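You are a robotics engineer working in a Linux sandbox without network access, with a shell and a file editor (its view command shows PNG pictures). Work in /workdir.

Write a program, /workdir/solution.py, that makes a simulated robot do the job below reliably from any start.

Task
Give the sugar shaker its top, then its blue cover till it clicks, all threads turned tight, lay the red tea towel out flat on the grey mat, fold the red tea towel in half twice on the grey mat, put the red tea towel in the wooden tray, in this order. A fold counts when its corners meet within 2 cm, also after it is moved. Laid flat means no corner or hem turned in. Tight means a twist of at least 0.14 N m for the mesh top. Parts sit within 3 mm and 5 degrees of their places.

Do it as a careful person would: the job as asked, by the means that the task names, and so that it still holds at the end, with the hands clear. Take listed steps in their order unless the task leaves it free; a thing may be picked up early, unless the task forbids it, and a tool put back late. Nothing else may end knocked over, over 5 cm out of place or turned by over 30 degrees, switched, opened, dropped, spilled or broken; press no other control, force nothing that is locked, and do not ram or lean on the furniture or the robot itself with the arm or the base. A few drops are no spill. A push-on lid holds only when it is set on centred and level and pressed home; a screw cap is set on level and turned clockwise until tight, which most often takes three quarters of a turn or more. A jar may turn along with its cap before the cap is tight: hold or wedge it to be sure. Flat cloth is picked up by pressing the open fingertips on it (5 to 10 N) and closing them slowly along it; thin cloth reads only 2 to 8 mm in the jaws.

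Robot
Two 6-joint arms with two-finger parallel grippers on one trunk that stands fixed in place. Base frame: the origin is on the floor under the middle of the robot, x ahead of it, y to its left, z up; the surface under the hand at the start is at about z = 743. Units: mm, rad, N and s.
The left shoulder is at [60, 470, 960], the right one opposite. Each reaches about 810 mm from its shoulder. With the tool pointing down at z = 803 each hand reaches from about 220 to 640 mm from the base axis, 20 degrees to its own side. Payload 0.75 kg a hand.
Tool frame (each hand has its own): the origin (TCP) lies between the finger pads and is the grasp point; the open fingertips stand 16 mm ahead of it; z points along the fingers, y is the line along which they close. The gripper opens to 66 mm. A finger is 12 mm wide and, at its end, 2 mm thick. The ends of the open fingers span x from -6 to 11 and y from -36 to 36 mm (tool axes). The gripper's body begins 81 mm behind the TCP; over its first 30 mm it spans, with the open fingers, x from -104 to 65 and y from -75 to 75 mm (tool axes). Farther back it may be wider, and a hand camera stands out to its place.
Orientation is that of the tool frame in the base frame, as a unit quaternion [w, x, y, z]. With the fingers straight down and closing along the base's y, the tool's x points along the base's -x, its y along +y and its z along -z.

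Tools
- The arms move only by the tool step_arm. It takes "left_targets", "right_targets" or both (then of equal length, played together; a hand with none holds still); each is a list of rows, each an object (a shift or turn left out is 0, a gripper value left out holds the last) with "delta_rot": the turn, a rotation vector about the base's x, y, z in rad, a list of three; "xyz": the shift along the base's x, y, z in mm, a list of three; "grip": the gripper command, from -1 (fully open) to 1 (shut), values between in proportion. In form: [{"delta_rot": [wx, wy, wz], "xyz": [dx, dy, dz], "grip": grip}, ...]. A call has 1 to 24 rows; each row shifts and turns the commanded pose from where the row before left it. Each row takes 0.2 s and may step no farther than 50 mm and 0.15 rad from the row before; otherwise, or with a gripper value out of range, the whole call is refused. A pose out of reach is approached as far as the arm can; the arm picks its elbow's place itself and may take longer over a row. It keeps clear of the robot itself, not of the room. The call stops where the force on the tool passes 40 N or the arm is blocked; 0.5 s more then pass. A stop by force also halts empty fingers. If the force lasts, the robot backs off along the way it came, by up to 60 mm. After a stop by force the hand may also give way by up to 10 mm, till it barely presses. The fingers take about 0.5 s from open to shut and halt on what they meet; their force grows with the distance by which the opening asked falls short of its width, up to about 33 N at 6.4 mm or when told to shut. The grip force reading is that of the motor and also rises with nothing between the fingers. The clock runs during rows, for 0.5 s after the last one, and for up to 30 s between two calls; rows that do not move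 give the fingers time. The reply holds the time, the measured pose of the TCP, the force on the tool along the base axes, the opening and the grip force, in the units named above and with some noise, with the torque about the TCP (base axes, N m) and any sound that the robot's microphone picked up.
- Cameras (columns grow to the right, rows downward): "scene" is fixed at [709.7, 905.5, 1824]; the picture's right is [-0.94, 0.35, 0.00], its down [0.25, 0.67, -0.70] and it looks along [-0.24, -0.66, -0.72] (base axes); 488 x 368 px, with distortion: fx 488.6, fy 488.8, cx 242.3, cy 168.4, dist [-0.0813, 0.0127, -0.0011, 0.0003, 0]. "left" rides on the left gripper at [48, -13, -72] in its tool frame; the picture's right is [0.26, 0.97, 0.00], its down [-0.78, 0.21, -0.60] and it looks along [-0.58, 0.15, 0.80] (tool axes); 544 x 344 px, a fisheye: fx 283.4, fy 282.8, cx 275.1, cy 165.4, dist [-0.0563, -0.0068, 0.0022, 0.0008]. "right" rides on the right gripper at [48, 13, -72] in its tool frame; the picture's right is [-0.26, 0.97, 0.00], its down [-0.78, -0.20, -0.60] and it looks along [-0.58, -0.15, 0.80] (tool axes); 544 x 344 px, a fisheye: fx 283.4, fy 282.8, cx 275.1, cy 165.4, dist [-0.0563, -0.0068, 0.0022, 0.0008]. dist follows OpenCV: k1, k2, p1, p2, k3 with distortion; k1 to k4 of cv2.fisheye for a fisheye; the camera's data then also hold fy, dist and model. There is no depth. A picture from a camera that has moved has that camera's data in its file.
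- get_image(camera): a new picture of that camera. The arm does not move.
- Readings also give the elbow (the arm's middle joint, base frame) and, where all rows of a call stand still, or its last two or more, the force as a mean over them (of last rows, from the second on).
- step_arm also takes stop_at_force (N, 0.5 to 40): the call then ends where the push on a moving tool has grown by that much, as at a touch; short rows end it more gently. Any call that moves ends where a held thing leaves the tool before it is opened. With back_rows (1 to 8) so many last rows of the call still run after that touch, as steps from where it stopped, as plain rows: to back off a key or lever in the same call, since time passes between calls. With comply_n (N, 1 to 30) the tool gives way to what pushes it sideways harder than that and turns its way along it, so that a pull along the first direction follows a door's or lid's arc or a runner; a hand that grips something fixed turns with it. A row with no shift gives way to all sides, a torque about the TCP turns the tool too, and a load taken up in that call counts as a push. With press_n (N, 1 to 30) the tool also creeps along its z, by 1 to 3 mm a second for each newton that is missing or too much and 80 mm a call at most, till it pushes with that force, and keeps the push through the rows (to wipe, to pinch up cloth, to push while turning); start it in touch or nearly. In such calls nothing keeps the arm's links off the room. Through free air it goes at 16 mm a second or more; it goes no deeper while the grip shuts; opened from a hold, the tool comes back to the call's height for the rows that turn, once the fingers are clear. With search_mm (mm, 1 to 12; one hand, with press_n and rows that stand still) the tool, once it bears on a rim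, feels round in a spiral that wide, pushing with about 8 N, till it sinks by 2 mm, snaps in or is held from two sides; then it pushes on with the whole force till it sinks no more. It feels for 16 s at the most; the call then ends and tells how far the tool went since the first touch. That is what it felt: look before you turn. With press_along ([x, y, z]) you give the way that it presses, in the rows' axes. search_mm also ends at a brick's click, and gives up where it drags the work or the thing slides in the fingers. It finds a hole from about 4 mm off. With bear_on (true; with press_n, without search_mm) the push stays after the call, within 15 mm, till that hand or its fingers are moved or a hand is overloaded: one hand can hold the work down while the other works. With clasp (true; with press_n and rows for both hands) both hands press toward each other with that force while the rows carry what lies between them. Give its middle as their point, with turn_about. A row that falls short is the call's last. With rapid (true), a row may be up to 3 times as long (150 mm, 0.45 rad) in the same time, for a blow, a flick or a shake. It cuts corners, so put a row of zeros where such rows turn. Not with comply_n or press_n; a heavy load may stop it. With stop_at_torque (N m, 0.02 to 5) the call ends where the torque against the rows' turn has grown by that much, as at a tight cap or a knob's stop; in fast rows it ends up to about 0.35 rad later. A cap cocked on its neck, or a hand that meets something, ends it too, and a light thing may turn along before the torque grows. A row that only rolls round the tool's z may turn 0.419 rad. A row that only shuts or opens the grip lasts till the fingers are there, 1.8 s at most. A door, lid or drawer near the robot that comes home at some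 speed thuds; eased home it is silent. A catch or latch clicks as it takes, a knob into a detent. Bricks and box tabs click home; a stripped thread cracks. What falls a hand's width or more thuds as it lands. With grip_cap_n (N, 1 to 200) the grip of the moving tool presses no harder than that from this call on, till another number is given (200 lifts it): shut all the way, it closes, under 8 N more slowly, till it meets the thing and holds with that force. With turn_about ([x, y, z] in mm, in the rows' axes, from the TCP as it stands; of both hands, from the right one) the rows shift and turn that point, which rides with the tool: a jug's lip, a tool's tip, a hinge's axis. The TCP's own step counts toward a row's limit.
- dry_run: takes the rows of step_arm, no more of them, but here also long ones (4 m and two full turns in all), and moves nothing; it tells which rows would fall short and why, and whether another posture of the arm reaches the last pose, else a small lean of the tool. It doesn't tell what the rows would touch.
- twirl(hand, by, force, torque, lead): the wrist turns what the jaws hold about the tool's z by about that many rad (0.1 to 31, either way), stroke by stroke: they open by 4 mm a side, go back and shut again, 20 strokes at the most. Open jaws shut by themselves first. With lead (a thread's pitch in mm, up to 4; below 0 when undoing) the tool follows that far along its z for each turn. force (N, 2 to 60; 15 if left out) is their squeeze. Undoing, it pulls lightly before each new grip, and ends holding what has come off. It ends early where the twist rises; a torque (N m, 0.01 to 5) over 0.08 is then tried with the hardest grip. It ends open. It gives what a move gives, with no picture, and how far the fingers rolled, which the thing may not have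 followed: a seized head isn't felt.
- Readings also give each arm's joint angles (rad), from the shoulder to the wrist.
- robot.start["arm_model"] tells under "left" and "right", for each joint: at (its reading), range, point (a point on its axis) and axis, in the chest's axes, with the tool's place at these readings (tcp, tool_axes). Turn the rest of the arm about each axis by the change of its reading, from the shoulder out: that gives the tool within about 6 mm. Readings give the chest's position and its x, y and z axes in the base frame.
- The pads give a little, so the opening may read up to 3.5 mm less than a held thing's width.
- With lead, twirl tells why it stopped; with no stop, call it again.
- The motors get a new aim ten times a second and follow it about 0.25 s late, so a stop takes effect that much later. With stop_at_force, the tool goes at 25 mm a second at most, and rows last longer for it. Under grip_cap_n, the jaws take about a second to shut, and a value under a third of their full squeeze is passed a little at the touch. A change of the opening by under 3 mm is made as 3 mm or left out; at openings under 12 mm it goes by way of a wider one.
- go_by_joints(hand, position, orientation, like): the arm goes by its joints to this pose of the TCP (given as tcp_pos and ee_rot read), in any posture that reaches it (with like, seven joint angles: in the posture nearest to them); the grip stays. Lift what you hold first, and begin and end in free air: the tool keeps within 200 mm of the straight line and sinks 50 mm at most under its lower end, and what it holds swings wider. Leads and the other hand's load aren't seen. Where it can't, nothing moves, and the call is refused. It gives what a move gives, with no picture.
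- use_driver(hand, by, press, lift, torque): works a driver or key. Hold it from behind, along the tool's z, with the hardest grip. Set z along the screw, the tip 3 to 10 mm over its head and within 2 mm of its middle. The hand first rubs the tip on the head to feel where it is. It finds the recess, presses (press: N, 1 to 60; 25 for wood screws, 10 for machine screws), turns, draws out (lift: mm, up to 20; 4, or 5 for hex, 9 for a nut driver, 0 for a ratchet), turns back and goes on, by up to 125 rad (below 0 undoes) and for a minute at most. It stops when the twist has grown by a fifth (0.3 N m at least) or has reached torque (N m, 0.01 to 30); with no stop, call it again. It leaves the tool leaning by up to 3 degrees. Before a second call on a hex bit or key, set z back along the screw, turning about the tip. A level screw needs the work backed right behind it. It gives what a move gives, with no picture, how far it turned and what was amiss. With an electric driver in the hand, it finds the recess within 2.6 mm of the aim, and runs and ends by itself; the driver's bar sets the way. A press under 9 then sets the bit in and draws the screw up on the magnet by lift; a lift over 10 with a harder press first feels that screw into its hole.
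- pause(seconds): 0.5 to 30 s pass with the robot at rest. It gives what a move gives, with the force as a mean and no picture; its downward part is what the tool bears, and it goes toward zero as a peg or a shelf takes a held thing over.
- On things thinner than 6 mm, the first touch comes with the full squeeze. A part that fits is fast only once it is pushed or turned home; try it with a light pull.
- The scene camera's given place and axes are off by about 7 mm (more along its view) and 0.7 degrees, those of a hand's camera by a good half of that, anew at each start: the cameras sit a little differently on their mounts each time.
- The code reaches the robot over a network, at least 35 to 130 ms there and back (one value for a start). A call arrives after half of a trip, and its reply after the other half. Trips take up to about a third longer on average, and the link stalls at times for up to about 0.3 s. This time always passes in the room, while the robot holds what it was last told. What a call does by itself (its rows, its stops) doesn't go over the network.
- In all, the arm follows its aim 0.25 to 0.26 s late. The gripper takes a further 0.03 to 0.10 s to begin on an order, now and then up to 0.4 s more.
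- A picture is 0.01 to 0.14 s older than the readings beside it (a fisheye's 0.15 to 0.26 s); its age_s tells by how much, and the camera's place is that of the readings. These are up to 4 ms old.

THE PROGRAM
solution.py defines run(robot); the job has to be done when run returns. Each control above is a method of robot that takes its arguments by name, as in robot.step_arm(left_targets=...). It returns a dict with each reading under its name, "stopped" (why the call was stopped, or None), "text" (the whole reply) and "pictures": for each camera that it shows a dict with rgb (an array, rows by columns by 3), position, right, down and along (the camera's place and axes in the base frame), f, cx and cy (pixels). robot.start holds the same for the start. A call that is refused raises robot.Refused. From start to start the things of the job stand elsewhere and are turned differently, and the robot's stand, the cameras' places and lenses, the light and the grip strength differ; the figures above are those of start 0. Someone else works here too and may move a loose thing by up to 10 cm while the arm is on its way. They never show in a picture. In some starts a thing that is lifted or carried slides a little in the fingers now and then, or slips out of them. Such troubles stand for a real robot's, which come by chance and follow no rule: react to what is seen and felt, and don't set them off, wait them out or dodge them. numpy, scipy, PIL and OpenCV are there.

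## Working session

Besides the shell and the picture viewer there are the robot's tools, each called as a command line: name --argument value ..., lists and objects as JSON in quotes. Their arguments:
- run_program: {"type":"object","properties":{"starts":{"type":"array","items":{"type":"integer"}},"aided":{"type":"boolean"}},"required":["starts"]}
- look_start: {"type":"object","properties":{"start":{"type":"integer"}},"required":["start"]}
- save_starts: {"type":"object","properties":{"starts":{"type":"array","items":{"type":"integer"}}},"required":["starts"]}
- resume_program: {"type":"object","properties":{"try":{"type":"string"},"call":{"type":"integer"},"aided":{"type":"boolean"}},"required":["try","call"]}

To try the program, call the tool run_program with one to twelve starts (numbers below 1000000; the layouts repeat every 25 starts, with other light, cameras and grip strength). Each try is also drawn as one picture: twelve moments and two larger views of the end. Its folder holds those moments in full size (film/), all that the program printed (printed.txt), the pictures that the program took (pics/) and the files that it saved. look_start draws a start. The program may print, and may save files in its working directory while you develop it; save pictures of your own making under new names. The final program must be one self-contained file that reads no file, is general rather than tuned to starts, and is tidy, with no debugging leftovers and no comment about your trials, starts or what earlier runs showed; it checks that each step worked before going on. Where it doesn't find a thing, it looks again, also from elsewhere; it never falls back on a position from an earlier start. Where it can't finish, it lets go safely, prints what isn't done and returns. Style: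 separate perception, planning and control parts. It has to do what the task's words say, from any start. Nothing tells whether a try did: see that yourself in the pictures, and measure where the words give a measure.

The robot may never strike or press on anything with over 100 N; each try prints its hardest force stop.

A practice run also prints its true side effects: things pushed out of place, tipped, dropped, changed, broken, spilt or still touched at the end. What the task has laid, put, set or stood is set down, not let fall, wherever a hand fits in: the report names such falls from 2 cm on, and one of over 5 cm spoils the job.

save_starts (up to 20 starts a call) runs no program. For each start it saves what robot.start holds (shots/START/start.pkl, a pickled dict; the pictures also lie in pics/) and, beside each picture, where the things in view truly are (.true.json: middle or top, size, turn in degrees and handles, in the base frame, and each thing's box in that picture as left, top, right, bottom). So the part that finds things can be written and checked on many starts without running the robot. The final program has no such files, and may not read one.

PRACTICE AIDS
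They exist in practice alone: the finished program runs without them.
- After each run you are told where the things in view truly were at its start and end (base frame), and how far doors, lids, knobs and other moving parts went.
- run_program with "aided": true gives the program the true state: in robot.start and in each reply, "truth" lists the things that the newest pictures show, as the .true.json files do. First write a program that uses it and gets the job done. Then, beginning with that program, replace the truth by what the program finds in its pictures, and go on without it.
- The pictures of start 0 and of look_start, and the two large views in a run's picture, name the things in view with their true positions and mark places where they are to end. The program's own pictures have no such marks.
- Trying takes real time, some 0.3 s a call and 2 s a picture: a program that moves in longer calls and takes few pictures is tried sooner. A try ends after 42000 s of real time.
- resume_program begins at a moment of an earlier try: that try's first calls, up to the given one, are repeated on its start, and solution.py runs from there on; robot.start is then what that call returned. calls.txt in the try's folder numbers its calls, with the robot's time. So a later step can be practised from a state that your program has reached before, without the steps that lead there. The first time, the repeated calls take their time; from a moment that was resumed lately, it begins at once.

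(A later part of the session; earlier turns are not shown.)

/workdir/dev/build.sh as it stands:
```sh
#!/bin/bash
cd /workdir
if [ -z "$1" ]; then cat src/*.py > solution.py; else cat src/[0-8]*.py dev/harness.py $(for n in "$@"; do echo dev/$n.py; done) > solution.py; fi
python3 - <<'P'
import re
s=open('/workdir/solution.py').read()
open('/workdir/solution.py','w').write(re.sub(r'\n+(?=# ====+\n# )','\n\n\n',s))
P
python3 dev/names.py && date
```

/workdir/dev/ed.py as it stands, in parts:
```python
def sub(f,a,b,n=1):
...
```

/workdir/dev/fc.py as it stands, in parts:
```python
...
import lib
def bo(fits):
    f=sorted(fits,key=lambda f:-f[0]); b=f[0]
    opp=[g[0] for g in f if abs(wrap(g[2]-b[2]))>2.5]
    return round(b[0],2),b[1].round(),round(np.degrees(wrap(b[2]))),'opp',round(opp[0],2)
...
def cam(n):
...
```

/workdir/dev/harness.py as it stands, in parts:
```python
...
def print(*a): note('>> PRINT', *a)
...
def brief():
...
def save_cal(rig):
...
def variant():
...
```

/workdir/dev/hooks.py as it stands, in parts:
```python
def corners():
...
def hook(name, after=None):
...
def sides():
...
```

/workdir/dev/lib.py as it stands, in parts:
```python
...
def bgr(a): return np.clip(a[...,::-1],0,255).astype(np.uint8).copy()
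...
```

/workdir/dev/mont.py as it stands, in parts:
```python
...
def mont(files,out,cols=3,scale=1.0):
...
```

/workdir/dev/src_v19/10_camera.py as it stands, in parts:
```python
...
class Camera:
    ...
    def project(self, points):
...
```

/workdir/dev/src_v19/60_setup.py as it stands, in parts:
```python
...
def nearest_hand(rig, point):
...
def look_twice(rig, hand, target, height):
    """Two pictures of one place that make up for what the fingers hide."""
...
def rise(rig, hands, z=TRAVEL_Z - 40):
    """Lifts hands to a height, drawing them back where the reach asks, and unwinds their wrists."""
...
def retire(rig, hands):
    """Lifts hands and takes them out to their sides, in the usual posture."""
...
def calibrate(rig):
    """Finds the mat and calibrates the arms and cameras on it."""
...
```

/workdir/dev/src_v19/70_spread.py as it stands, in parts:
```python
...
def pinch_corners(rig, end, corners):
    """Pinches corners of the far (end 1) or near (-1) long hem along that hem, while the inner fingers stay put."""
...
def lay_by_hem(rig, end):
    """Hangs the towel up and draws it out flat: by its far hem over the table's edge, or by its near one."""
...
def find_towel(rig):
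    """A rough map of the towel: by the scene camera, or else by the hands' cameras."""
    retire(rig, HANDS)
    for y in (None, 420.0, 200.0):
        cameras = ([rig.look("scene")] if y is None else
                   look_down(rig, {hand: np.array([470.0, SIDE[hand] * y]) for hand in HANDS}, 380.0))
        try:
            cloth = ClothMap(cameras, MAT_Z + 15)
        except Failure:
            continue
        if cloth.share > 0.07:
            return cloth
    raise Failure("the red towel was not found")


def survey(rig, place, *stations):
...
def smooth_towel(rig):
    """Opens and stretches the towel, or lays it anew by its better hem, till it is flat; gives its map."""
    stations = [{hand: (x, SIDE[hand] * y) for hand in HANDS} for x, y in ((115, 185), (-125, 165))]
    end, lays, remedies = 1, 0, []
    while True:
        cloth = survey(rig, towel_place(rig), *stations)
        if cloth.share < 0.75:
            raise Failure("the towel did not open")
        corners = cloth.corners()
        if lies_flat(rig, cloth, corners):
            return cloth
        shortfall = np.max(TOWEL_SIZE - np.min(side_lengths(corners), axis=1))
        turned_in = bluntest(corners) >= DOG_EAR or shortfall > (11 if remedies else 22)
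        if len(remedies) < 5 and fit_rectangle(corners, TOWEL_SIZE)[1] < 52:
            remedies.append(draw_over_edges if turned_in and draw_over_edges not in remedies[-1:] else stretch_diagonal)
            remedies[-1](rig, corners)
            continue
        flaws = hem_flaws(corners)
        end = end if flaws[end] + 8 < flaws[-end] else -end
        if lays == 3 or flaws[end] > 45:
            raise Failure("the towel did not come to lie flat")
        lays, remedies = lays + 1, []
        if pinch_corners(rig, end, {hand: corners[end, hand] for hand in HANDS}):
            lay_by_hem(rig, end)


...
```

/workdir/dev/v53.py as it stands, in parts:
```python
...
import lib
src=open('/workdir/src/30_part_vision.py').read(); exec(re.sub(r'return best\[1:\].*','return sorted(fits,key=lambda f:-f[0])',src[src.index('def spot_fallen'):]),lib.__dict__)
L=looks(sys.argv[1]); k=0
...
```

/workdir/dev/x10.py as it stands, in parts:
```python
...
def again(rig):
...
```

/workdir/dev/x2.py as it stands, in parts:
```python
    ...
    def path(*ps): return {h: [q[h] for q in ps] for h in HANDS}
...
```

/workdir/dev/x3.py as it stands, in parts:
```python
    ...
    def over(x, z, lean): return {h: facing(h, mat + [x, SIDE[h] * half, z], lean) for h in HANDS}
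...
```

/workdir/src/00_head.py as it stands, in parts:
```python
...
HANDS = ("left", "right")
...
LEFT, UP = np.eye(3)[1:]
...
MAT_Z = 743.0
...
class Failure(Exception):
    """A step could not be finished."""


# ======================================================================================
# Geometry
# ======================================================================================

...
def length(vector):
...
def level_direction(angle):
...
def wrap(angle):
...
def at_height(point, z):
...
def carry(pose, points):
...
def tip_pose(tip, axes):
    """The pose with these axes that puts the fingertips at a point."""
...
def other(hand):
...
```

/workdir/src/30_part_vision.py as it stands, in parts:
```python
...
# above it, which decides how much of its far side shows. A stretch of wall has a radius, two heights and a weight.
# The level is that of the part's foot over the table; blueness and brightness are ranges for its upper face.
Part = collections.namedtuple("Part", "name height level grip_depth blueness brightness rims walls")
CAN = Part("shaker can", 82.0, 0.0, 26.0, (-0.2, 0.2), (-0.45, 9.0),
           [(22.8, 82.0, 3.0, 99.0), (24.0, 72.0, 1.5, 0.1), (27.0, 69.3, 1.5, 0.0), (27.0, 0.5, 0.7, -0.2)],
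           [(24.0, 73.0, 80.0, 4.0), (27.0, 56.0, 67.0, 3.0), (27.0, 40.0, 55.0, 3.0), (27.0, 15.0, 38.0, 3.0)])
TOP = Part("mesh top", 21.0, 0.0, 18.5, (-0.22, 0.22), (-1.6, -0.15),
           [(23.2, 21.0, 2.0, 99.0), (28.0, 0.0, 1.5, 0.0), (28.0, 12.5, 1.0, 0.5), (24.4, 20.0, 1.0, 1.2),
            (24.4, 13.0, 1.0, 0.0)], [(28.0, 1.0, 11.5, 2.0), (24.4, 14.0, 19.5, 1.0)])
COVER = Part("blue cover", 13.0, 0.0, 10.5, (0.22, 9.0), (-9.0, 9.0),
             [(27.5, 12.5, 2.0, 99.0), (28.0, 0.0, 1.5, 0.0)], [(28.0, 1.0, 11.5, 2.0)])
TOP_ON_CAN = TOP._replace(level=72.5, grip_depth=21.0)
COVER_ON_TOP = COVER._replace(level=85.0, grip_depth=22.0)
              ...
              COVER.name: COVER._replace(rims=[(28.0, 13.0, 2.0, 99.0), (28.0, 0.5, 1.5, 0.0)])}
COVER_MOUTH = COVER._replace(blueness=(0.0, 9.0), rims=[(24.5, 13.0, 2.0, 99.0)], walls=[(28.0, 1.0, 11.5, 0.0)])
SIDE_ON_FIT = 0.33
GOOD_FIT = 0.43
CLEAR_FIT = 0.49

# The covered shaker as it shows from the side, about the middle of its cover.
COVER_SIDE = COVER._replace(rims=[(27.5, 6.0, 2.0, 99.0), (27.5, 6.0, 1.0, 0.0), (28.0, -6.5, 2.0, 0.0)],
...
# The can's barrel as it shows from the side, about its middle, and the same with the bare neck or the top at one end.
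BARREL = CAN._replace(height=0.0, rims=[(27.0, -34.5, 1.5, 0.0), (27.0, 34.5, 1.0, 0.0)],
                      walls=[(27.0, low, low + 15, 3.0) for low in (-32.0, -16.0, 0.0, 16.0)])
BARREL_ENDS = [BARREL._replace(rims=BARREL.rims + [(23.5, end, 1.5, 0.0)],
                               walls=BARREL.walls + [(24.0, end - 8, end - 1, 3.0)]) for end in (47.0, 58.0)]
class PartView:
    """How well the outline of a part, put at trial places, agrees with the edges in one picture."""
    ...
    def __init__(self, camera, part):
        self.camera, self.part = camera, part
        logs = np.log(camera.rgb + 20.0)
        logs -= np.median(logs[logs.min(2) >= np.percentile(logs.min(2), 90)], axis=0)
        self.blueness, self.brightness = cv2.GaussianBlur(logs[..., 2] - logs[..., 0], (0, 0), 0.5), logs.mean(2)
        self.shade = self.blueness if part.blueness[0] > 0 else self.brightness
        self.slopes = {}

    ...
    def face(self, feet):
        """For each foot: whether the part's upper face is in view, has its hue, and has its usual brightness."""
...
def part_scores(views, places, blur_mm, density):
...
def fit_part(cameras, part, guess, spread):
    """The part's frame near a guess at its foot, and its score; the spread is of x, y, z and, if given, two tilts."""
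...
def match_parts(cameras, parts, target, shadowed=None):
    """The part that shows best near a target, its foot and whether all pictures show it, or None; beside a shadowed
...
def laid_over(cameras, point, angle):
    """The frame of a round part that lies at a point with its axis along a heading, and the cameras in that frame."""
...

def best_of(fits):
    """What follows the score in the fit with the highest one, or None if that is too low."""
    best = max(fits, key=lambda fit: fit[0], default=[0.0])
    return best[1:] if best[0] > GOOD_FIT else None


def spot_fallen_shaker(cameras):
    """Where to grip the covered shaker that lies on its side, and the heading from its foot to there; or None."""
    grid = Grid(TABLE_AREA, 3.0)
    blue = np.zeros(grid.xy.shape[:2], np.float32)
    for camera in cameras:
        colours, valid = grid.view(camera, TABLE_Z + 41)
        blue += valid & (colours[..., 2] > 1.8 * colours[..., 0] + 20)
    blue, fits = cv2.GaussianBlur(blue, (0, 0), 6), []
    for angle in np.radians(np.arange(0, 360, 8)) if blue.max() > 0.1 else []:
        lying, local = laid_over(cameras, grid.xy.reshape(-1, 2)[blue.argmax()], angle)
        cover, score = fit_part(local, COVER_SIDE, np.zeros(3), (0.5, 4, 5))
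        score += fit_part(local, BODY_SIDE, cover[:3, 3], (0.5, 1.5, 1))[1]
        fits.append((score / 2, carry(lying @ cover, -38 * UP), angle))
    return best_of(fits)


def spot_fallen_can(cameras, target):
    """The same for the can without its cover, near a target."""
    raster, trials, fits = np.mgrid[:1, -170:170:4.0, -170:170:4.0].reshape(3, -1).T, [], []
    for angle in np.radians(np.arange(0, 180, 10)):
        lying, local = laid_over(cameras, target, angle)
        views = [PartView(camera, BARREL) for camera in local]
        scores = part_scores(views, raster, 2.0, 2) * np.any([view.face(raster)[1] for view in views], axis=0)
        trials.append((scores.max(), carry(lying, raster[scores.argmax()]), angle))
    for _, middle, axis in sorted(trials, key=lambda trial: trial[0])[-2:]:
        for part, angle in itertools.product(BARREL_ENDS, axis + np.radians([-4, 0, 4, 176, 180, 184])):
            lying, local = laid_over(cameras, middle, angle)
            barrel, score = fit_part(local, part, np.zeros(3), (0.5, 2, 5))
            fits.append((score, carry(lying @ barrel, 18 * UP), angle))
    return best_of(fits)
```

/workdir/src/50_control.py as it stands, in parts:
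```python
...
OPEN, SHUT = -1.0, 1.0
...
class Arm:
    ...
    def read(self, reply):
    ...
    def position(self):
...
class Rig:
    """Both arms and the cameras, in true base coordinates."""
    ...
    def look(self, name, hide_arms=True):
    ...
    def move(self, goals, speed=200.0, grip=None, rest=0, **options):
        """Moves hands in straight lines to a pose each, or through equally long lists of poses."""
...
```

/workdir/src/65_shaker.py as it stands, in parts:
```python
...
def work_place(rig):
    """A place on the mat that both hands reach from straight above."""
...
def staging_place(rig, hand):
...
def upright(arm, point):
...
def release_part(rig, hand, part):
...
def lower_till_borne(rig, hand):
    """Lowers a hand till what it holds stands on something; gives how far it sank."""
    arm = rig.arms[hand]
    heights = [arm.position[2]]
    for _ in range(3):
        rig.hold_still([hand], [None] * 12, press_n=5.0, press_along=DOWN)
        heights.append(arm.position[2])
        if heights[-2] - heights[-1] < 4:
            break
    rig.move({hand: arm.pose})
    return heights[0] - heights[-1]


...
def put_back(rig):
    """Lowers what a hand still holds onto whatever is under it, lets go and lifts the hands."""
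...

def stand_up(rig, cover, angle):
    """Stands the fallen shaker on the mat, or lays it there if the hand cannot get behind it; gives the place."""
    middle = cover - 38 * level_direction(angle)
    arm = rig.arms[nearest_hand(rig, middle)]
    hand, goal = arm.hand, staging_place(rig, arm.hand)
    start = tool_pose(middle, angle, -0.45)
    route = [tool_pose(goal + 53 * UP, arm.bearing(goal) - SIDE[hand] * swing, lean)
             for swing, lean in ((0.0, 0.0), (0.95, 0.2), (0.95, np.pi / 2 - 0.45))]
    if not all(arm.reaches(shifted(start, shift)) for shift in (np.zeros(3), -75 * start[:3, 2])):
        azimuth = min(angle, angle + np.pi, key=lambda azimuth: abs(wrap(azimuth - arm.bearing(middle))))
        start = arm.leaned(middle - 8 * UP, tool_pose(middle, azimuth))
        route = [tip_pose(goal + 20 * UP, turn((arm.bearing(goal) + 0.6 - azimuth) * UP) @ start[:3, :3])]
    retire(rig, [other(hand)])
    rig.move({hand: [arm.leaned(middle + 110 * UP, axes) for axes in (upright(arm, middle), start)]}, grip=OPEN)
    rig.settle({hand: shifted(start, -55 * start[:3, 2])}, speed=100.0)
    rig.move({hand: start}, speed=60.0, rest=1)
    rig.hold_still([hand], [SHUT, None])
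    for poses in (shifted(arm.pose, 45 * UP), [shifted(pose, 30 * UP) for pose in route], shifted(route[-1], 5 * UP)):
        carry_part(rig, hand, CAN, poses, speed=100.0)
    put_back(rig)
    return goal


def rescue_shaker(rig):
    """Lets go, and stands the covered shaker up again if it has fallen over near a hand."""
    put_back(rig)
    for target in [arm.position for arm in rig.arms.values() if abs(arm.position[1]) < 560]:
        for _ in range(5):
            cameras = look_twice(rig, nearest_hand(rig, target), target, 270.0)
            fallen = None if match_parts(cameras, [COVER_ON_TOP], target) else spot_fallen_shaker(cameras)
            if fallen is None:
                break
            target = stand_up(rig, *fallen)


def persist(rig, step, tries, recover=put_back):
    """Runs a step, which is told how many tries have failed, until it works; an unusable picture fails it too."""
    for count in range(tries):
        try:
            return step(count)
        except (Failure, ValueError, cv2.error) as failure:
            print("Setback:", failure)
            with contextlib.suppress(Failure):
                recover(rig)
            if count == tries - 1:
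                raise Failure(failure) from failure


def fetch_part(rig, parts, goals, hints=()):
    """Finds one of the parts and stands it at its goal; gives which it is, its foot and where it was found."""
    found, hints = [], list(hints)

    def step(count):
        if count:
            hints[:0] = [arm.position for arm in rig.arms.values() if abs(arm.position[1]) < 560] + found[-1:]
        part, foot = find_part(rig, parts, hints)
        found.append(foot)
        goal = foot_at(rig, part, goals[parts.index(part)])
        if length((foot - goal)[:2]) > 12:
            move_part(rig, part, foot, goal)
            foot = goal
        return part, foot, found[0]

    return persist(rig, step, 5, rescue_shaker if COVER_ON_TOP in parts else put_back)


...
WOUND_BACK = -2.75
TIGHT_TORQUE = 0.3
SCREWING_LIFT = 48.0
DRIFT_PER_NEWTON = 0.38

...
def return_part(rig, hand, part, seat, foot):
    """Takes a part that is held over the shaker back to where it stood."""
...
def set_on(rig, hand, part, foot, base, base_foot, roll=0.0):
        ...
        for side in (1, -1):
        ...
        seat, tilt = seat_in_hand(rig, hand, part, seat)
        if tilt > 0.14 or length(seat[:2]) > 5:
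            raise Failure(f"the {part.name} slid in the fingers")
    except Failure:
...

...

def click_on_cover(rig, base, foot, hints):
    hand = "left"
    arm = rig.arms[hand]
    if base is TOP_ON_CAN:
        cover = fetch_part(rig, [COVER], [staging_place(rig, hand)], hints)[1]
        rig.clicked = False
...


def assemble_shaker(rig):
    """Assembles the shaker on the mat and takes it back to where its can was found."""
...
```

View /workdir/view/a.png

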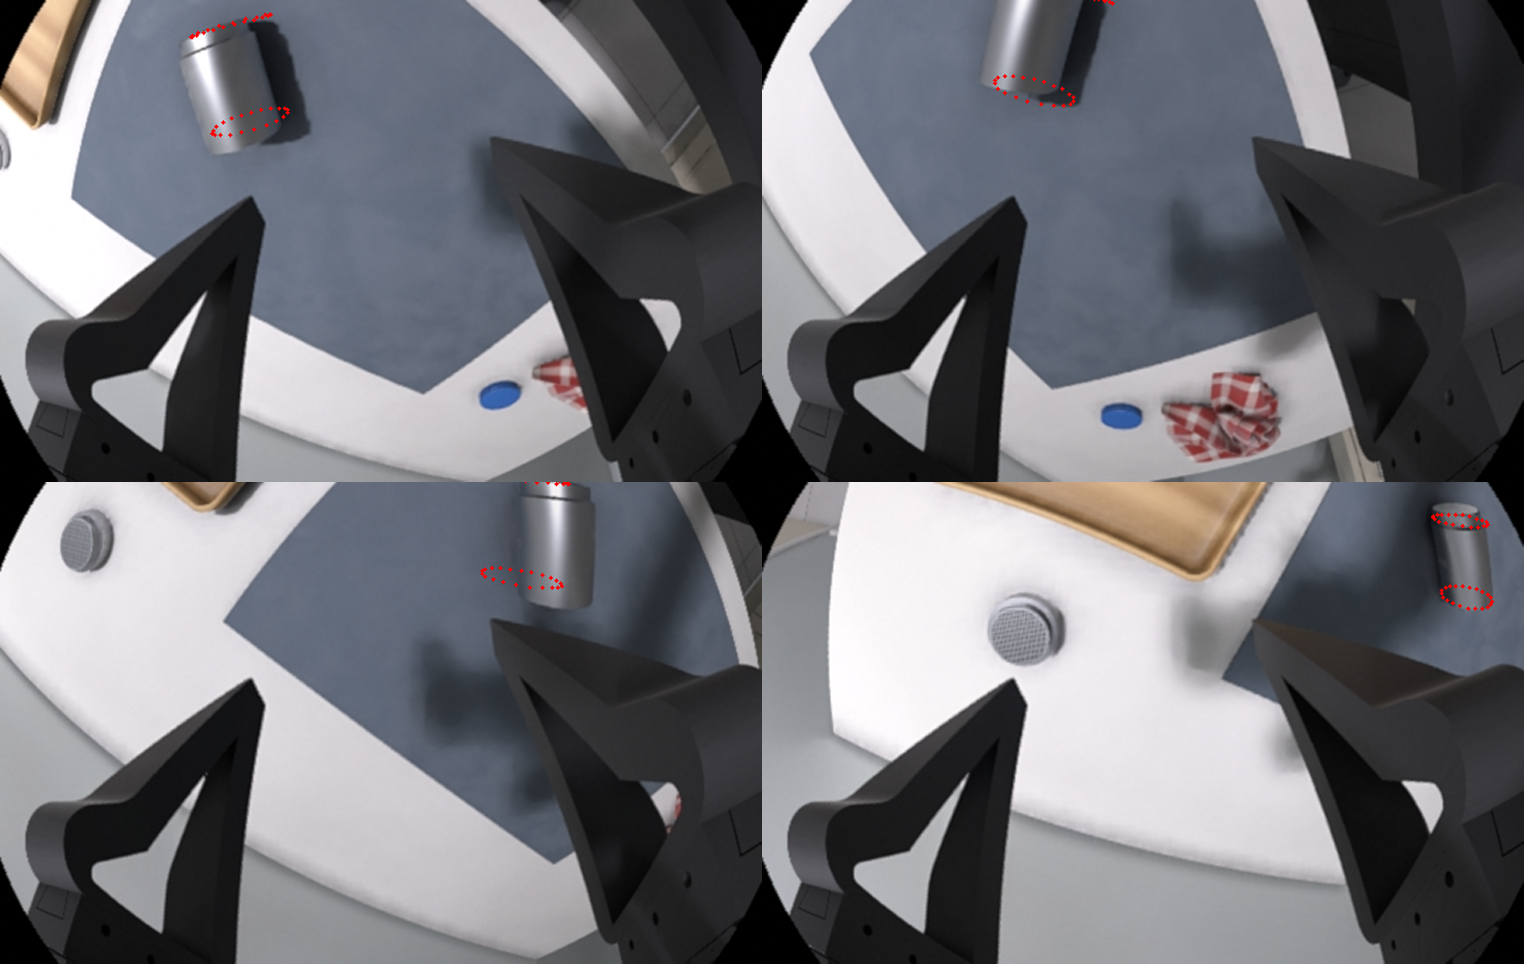

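```bash
cd /workdir/dev; cat > fc2.py <<'E'
exec(open('fc.py').read().split("if sys.argv")[0])
ims=[]
for n in (91,93,103,108):
    c=cam(n); im=bgr(c.rgb)
    for w in (2.0,):
      B=BARREL._replace(walls=[x[:3]+(w,) for x in BARREL.walls],blueness=COVER.blueness)
      raster=np.mgrid[:1,-150:150:4.0,-150:150:4.0].reshape(3,-1).T; T=[]
      for angle in np.radians(np.arange(0,180,10)):
        lying,local=laid_over([c],[455,-190],angle); v=[PartView(k,B) for k in local]
        s=part_scores(v,raster,2.0,2); i=s.argmax(); T.append((s[i].round(2),carry(lying,raster[i]).round(),angle.round(2)))
      T.sort(key=lambda t:-t[0]); b=T[0]; print(n,w,T[:4])
    fits=[]
    for part,angle in itertools.product(BARREL_ENDS,b[2]+np.radians([-4,0,4,176,180,184])):
        lying,local=laid_over([c],b[1],angle); barrel,score=fit_part(local,part._replace(blueness=COVER.blueness),np.zeros(3),(0.5,2,5))
        fits.append((score,carry(lying@barrel,0*UP),angle))
    b=max(fits,key=lambda f:f[0]); print(bo(fits))
    lying,_=laid_over([c],b[1],b[2])
    for r,z in ((27,-34.5),(27,34.5),(23.5,47)):
        for q in c.project(carry(lying,[r*level_direction(t)+z*UP for t in np.arange(0,6.28,.3)])): cv2.circle(im,tuple(q.astype(int).tolist()),1,(0,0,255),-1)
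    ims+=[im,cv2.cvtColor(np.clip(v[0].blueness*400+60,0,255).astype(np.uint8),8)]
mont(ims,'/workdir/view/a.png',4,0.9)
E
python3 fc2.py
```

```text
91 2.0 [(np.float64(0.34), array([ 531., -348.,  769.]), np.float64(2.97)), (np.float64(0.31), array([ 505., -300.,  769.]), np.float64(0.0)), (np.float64(0.31), array([ 567., -213.,  769.]), np.float64(1.75)), (np.float64(0.3), array([ 501., -302.,  769.]), np.float64(0.17))]
(np.float64(0.47), array([ 532., -350.,  769.]), 174, 'opp', np.float64(0.4))
93 2.0 [(np.float64(0.22), array([ 567., -213.,  769.]), np.float64(1.75)), (np.float64(0.21), array([ 422., -164.,  769.]), np.float64(1.05)), (np.float64(0.19), array([ 557., -108.,  769.]), np.float64(1.57)), (np.float64(0.18), array([ 424., -161.,  769.]), np.float64(0.87))]
(np.float64(0.18), array([ 569., -214.,  769.]), -84, 'opp', np.float64(0.15))
103 2.0 [(np.float64(0.34), array([ 578., -256.,  769.]), np.float64(1.75)), (np.float64(0.29), array([ 577., -256.,  769.]), np.float64(1.57)), (np.float64(0.29), array([ 525., -367.,  769.]), np.float64(2.79)), (np.float64(0.24), array([ 560., -267.,  769.]), np.float64(0.17))]
(np.float64(0.22), array([ 576., -243.,  769.]), -80, 'opp', np.float64(0.21))
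108 2.0 [(np.float64(0.34), array([ 521., -332.,  769.]), np.float64(1.57)), (np.float64(0.29), array([ 529., -335.,  769.]), np.float64(1.4)), (np.float64(0.24), array([ 517., -332.,  769.]), np.float64(0.0)), (np.float64(0.24), array([ 511., -333.,  769.]), np.float64(1.75))]
(np.float64(0.22), array([ 522., -332.,  769.]), 90, 'opp', np.float64(0.17))
```

View /workdir/view/a.png

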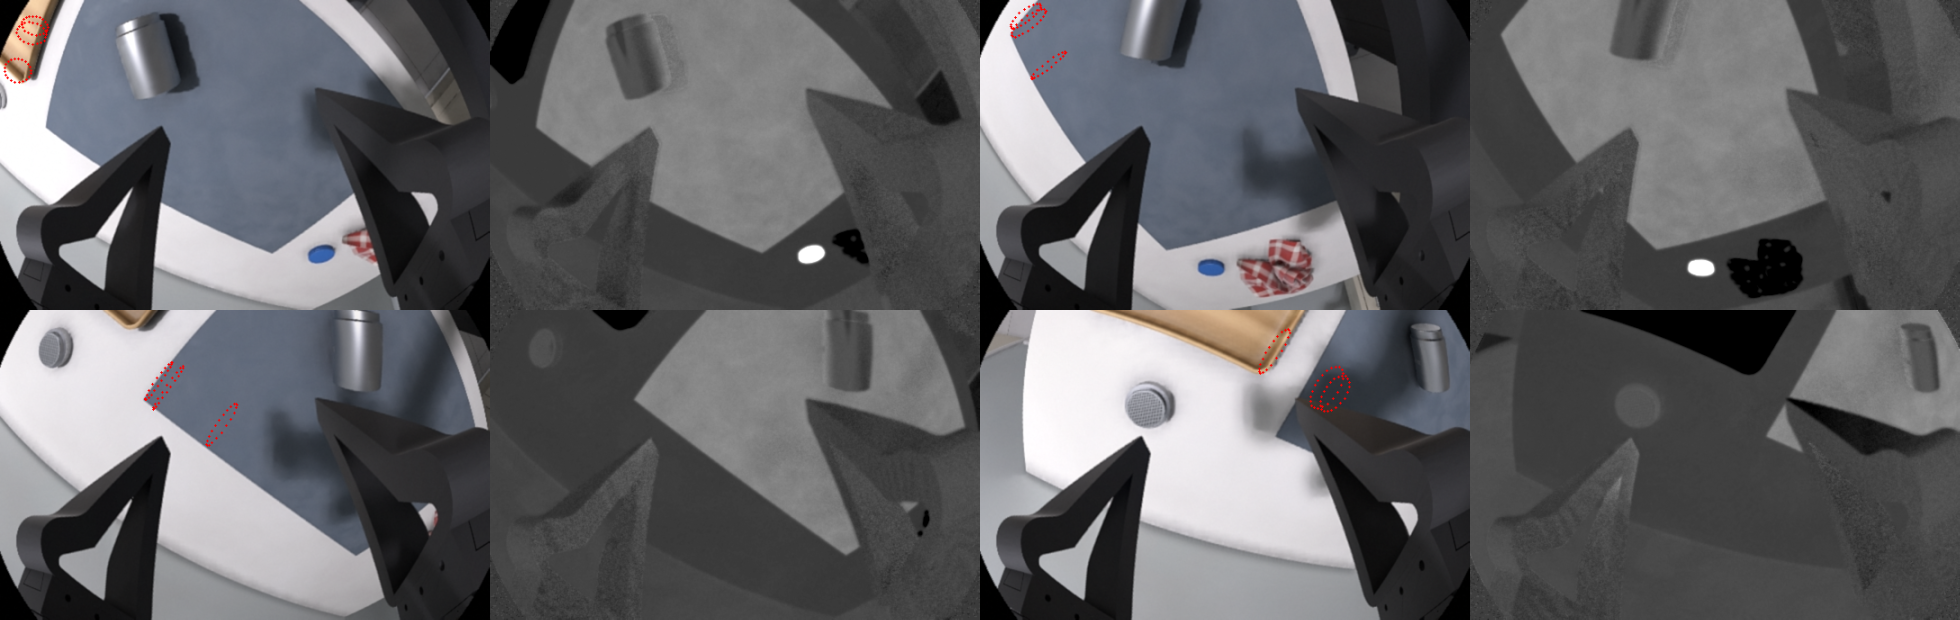

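```bash
cd /workdir/dev; cat > fc2.py <<'E'
exec(open('fc.py').read().split("if sys.argv")[0])
ims=[]; K=float(sys.argv[1])
_i=PartView.__init__
def init(self,camera,part):
    _i(self,camera,part); self.shade=self.brightness-K*self.blueness
PartView.__init__=init
for n in (91,93,103,108):
    c=cam(n); im=bgr(c.rgb)
    fits=[]
    for part,angle in itertools.product(BARREL_ENDS[:1],0.87+np.radians([-6,-3,0,3,6,174,177,180,183,186])):
        lying,local=laid_over([c],[405,-175],angle); barrel,score=fit_part(local,part,np.zeros(3),(1.1,8,8))
        fits.append((score,carry(lying@barrel,0*UP),angle))
    b=max(fits,key=lambda f:f[0]); print(K,n,bo(fits))
    lying,_=laid_over([c],b[1],b[2]); lying[:3,3]=b[1]
    for r,z in ((27,-34.5),(27,34.5),(23.5,47)):
        for q in c.project(carry(lying,[r*level_direction(t)+z*UP for t in np.arange(0,6.28,.3)])): cv2.circle(im,tuple(q.round().astype(int).tolist()),0,(0,0,255),-1)
    u=int(np.clip(c.project(b[1])[0]-70,0,404)); ims+=[cv2.resize(im[:130,u:u+140],None,fx=3,fy=3)]
mont(ims,f'/tmp/k{int(K)}.png',4,1.0)
E
(python3 fc2.py 0 & python3 fc2.py 3; wait); python3 -c "
import cv2,numpy as np; cv2.imwrite('/workdir/view/a.png',np.vstack([cv2.imread(f'/tmp/k{k}.png') for k in (0,3)]))"
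```

```text
0.0 91 (np.float64(0.55), array([ 425., -165.,  769.]), -124, 'opp', np.float64(0.46))
0.0 93 (np.float64(0.68), array([ 411., -153.,  770.]), -127, 'opp', np.float64(0.49))
0.0 103 (np.float64(0.43), array([ 409., -182.,  768.]), 53, 'opp', np.float64(0.42))
0.0 108 (np.float64(0.57), array([ 382., -180.,  769.]), 53, 'opp', np.float64(0.55))
3.0 91 (np.float64(0.7), array([ 425., -165.,  769.]), -124, 'opp', np.float64(0.58))
3.0 93 (np.float64(0.8), array([ 422., -164.,  768.]), -124, 'opp', np.float64(0.65))
3.0 103 (np.float64(0.46), array([ 404., -178.,  769.]), 53, 'opp', np.float64(0.35))
3.0 108 (np.float64(0.66), array([ 383., -180.,  769.]), 53, 'opp', np.float64(0.62))
```

View /workdir/view/a.png

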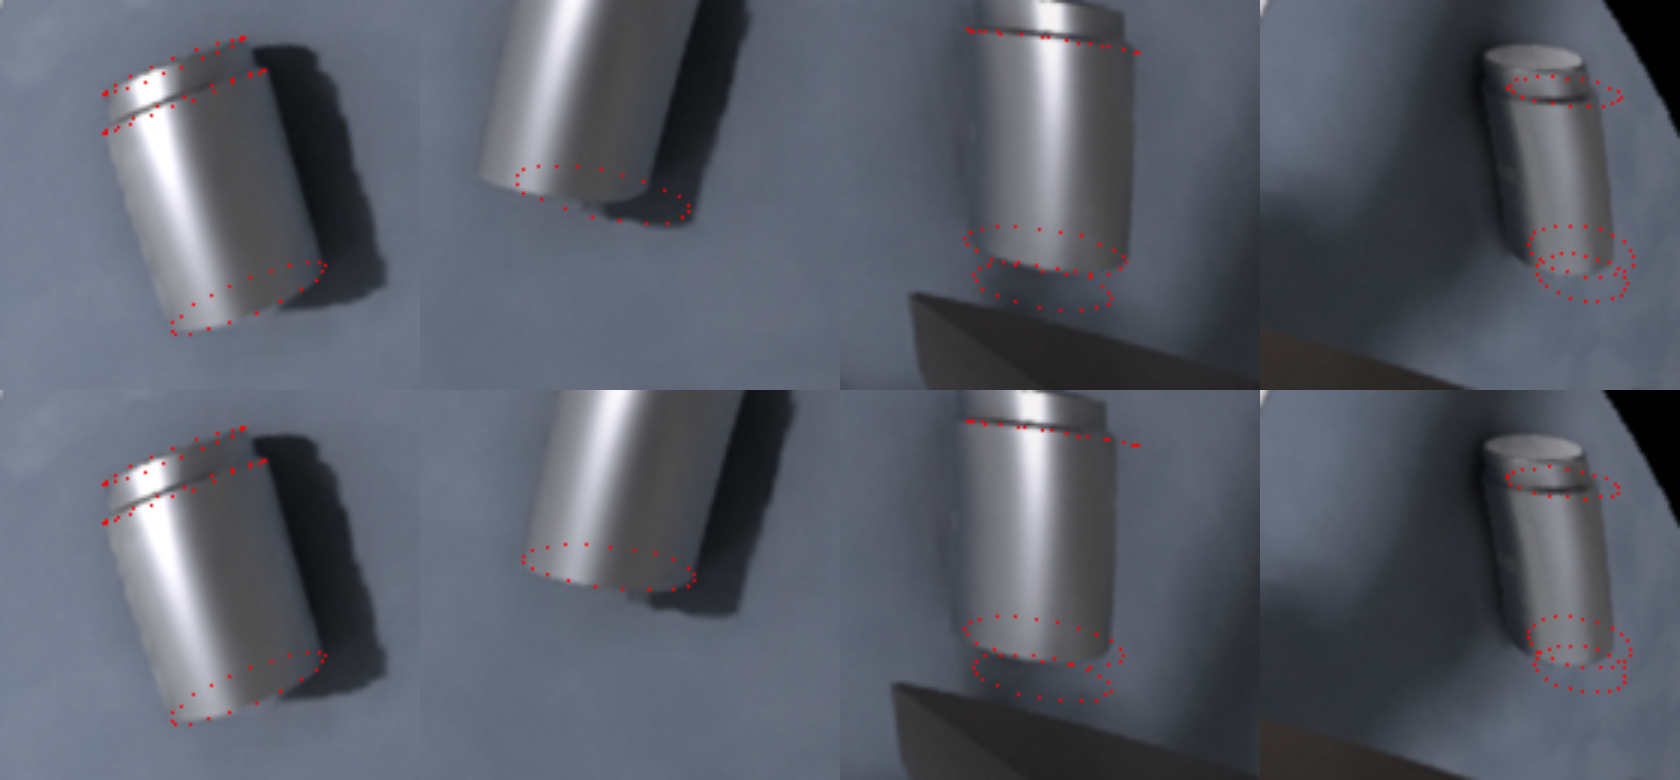

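```bash
cd /workdir; python3 - <<'E'
import sys; sys.path.insert(0,'dev')
from ed import sub
P='src/30_part_vision.py'
sub(P,'''# The level is that of the part's foot over the table; blueness and brightness are ranges for its upper face.
Part = collections.namedtuple("Part", "name height level grip_depth blueness brightness rims walls")
CAN = Part("shaker can", 82.0, 0.0, 26.0, (-0.2, 0.2), (-0.45, 9.0),''','''# The level is that of the part's foot over the table; blueness and brightness are ranges for its upper face, and the
# contrast is the mix of the two in which its outline shows best.
Part = collections.namedtuple("Part", "name height level grip_depth blueness brightness contrast rims walls")
CAN = Part("shaker can", 82.0, 0.0, 26.0, (-0.2, 0.2), (-0.45, 9.0), (0, 1),''')
sub(P,'(-0.22, 0.22), (-1.6, -0.15),','(-0.22, 0.22), (-1.6, -0.15), (0, 1),')
sub(P,'(0.22, 9.0), (-9.0, 9.0),','(0.22, 9.0), (-9.0, 9.0), (1, 0),')
sub(P,'COVER._replace(blueness=(0.0, 9.0), rims','COVER._replace(contrast=(0, 1), rims')
sub(P,'self.shade = self.blueness if part.blueness[0] > 0 else self.brightness','self.shade = part.contrast[0] * self.blueness + part.contrast[1] * self.brightness')
sub(P,'BARREL = CAN._replace(height=0.0, rims','BARREL = CAN._replace(height=0.0, contrast=(-3, 1), rims')
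sub(P,'CLEAR_FIT = 0.49\n','CLEAR_FIT = 0.49\nLYING_FIT = 0.53\n')
sub(P,'''def best_of(fits):''','def best_of(fits, least):')
sub(P,'best[0] > GOOD_FIT else None','best[0] > least else None')
sub(P,'''-38 * UP), angle))
    return best_of(fits)''','''-38 * UP), angle))
    return best_of(fits, GOOD_FIT)''')
s=open(P).read()
s=s[:s.index('    for _, middle, axis in sorted')]+'''    for _, middle, axis in sorted(trials, key=lambda trial: trial[0])[-4:]:
        for part, angle in itertools.product(BARREL_ENDS, axis + np.radians([-3, 3, 177, 183])):
            lying, local = laid_over(cameras, middle, angle)
            barrel, score = fit_part(local, part, np.zeros(3), (1, 5, 7))
            fits.append((score, carry(lying @ barrel, 18 * UP), angle))
    return best_of(fits, LYING_FIT)
'''
s=s.replace('part_scores(views, raster, 2.0, 2)','part_scores(views, raster, 1.5, 2)')
open(P,'w').write(s)
S='src/65_shaker.py'
s=open(S).read()
a=s.index('def rescue_shaker'); b=s.index('def persist')
s=s[:a]+'''def working_hands(rig):
    """The places of the hands that are not out at their sides."""
    return [arm.position for arm in rig.arms.values() if abs(arm.position[1]) < 560]


def rescue_shaker(rig, parts):
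    """Stands the shaker, whose uppermost part is one of these, up again if it has fallen over."""
    for target in working_hands(rig) + [work_place(rig)]:
        for _ in range(8):
            hand = nearest_hand(rig, target)
            retire(rig, [other(hand)])
            cameras = look_twice(rig, hand, target, 270.0)
            if match_parts(cameras, parts, target):
                return
            fallen = COVER_ON_TOP in parts and spot_fallen_shaker(cameras) or spot_fallen_can(cameras, target)
            if fallen is None:
                break
            target = fallen[0] if length((fallen[0] - target)[:2]) > 50 else stand_up(rig, *fallen)


'''+s[b:]
open(S,'w').write(s)
sub(S,'''def stand_up(rig, cover, angle):''','def stand_up(rig, middle, angle):')
sub(S,'''    middle = cover - 38 * level_direction(angle)
''','')
sub(S,'hints[:0] = [arm.position for arm in rig.arms.values() if abs(arm.position[1]) < 560] + found[-1:]','hints[:0] = working_hands(rig) + found[-1:]')
sub(S,'''    return persist(rig, step, 5, rescue_shaker if COVER_ON_TOP in parts else put_back)''','''    def recover(rig):
        put_back(rig)
        if parts[0] not in (TOP, COVER):
            rescue_shaker(rig, parts)

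    return persist(rig, step, 7, recover)''')
sub(S,'''def click_on_cover(rig, base, foot, hints):
    hand = "left"
    arm = rig.arms[hand]
    if base is TOP_ON_CAN:
        cover = fetch_part(rig, [COVER], [staging_place(rig, hand)], hints)[1]''','''def sits_level(camera, foot):
    """Whether the cover has sunk onto the top, and has not caught on its rim."""
    pose, score = fit_part([camera], COVER, foot + UP, (4, 4, 5, 0.04, 0.04))
    return score > GOOD_FIT and np.arccos(pose[2, 2]) < STEEPEST_TILT and pose[2, 3] < foot[2] + 6


def click_on_cover(rig, base, foot, hints):
    hand = "left"
    arm, staging = rig.arms[hand], staging_place(rig, hand)
    if base is TOP_ON_CAN:
        cover = fetch_part(rig, [COVER], [staging], hints)[1]''')
sub(S,'''    rig.move({hand: arm.pose})
    release_part(rig, hand, COVER)
''','''    rig.move({hand: arm.pose}, rest=2)
    if base is TOP_ON_CAN and not rig.clicked and not sits_level(rig.look(hand), foot):
        return_part(rig, hand, COVER, seat, staging)
        raise Failure("the blue cover did not sit level on the top")
    release_part(rig, hand, COVER)
''')
sub(S,'if tilt > 0.14 or','if tilt > STEEPEST_TILT or')
sub(S,'TIGHT_TORQUE = 0.3\n','TIGHT_TORQUE = 0.3\nSTEEPEST_TILT = 0.14\n')
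T='src/70_spread.py'
sub(T,'''    end, lays, remedies = 1, 0, []
    while True:
''','''    end, remedies = 1, []
    for count in itertools.count():
''')
sub(T,'''            return cloth
        shortfall''','''            return cloth
        if count == 11:
            break
        shortfall''')
sub(T,'''        if lays == 3 or flaws[end] > 45:
            raise Failure("the towel did not come to lie flat")
        lays, remedies = lays + 1, []
        if pinch_corners(rig, end, {hand: corners[end, hand] for hand in HANDS}):
            lay_by_hem(rig, end)
''','''        if flaws[end] > 45:
            break
        remedies = []
        if pinch_corners(rig, end, {hand: corners[end, hand] for hand in HANDS}):
            lay_by_hem(rig, end)
    raise Failure("the towel did not come to lie flat")
''')
E
cat > dev/s9.py <<'E'
LIMIT = 420
for _n in ('move_part', 'turn_over', 'screw_on_top', 'click_on_cover', 'assemble_shaker', 'stand_up', 'rescue_shaker'): hook(_n)
hook('best_of', lambda r, fits, *a: [(round(float(f[0]), 2), f[1].round().tolist(), round(np.degrees(wrap(f[2])))) for f in sorted(fits, key=lambda f: -f[0])[:5]])
def _lv(r, camera, foot):
    pose, score = fit_part([camera], COVER, foot + UP, (4, 4, 5, 0.04, 0.04))
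    return f"{r} score {score:.2f} tilt {np.arccos(pose[2, 2]):.2f} dz {pose[2, 3] - foot[2]:.1f} {brief()}"
hook('sits_level', _lv)
N = variant()
TOPPLE = {450: (430, -160, 3.3), 451: (480, -60, 1.2), 452: (400, -100, -0.6), 453: (500, -170, -0.2), 454: (450, -120, 4.4), 455: (380, -120, 2.2)}
def topple(rig, place, angle):
    arm = rig.arms['right']; d = level_direction(angle); axes = upright(arm, place)
    rise(rig, ['right'], 890.0)
    rig.move({'right': [tip_pose(at_height(place - 55 * d, z), axes) for z in (880, MAT_Z + 72)]}, grip=SHUT)
    rig.move({'right': tip_pose(at_height(place + 40 * d, MAT_Z + 76), axes)}, speed=80.0)
    raise Failure('toppled')
FIRST = [True]
_mp = move_part
def move_part(rig, part, foot, goal):
    if part is CAN and N in TOPPLE and FIRST[0]:
        place = np.array([*TOPPLE[N][:2], MAT_Z]); _mp(rig, part, foot, place); FIRST[0] = False
        topple(rig, place, TOPPLE[N][2])
    return _mp(rig, part, foot, goal)
_sc = screw_on_top
def screw_on_top(rig, *a):
    if N in (456, 457) and not FIRST[0]: raise SystemExit
    foot = _sc(rig, *a)
    if N in (456, 457):
        FIRST[0] = False; retire(rig, ['left']); topple(rig, foot, {456: 0.5, 457: -1.0}[N])
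    return foot
OFF = {458: (4.5, 0), 459: (-3, 3), 460: (2, -4)}
_ho = holding
def holding(axes, seat, foot):
    f = sys._getframe(1)
    if N in OFF and FIRST[0] and f.f_code.co_name == 'set_on' and f.f_locals['part'] is COVER and 'tilt' in f.f_locals:
        foot = foot + axes[:3, :2] @ OFF[N]
        if foot[2] < f.f_locals['mouth'][2]: FIRST[0] = False
    return _ho(axes, seat, foot)
def experiment(robot):
    rig = Rig(robot); calibrate(rig); save_cal(rig)
    if N in TOPPLE: fetch_part(rig, [CAN], [work_place(rig)])
    else: assemble_shaker(rig)
    retire(rig, HANDS)
E
grep -n LIMIT dev/hooks2.py dev/hooks.py; cat dev/hooks2.py | tail -12; dev/build.sh hooks hooks2 s9
```

```text
dev/hooks2.py:22:    if STATE['t'] > LIMIT: raise KeyboardInterrupt('time')
hook('fold_lengthwise', lambda r, rig, *a: (STATE['truth'] and snap(rig, 'strip', 'scene'), 'STRIP ' + truth_line())[1])
hook('pin_end', lambda r, rig, *a: (STATE['truth'] and snap(rig, 'pin', 'left'), str(rig.arms['left'].tip.round()) + truth_line())[1])
hook('shovel_corner', lambda r, rig, *a: (STATE['truth'] and snap(rig, 'shovel', 'right'), f"w{rig.arms['right'].opening} " + truth_line())[1])
hook('find_tray', lambda r, rig, *a: f"{r[:2, 3]} {np.degrees(heading(r[:3, 0])):.0f}" + (f" true {to_cal(np.array(thing('wooden tray')['centre'], float))[:2]} {thing('wooden tray')['yaw'] + 90:.0f}" if STATE['truth'] else ''))
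hook('check_tray', lambda *a: 'DONE')
hook('put_towel_down')
_note = Rig.note
def _limited(self, reply):
    if STATE['t'] > LIMIT: raise KeyboardInterrupt('time')
    return _note(self, reply)
Rig.note = _limited
hook('stacked_tips', lambda r, *a: f"GAP {length(r[:, None] - r).max():.0f} true {spread4() if STATE['truth'] else ''}")
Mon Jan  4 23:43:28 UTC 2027
```

```bash
cd /workdir; python3 - <<'E'
import sys; sys.path.insert(0,'dev')
from ed import sub
sub('src/00_head.py','''    """A step could not be finished."""
''','''    """A step could not be finished."""


class GivenUp(Failure):
    """A step has failed again and again."""
''')
sub('src/65_shaker.py','''            if count == tries - 1:
                raise Failure(failure) from failure''','''            if count == tries - 1 or count and isinstance(failure, GivenUp):
                raise GivenUp(failure) from failure''')
E
sed -i 's/def bo(fits)/def bo(fits,*a)/' dev/fc.py; cd dev; (timeout 40 python3 fc.py a & timeout 40 python3 fc.py b 138_start412; wait); cd ..; dev/build.sh hooks2 s9
```

```text
91 (np.float64(0.67), array([ 416., -180.,  769.]), -123, 'opp', np.float64(0.58)) 3
138_start412 [ 643. -409.  848.] (np.float64(0.49), array([ 481., -257.,  769.]), 3, 'opp', np.float64(0.45)) [array([ 699., -238.]), array([ 630., -412.])]
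93 (np.float64(0.79), array([ 413., -179.,  768.]), -123, 'opp', np.float64(0.65)) 3
103 (np.float64(0.52), array([ 514., -326.,  768.]), -173, 'opp', np.float64(0.43)) 4
138_start412 [ 662. -172.  849.] (np.float64(0.33), array([ 610., -377.,  768.]), -57, 'opp', np.float64(0.24)) [array([ 699., -238.]), array([ 630., -412.])]
96 (np.float64(0.46), array([ 578., -248.,  769.]), 93, 'opp', np.float64(0.45)) 4
138_start412 [ 664. -232.  851.] (np.float64(0.35), array([ 593., -390.,  768.]), -7, 'opp', np.float64(0.35)) [array([321.,   2.]), array([ 630., -412.])]
UNDEFINED top hook
UNDEFINED truth_line cs
UNDEFINED truth_line sides
UNDEFINED truth_line spread4
UNDEFINED lambda spread4
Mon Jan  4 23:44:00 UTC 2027
```

```bash
cd /workdir; dev/build.sh hooks hooks2 s9
```

```text
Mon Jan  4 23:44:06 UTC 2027
```

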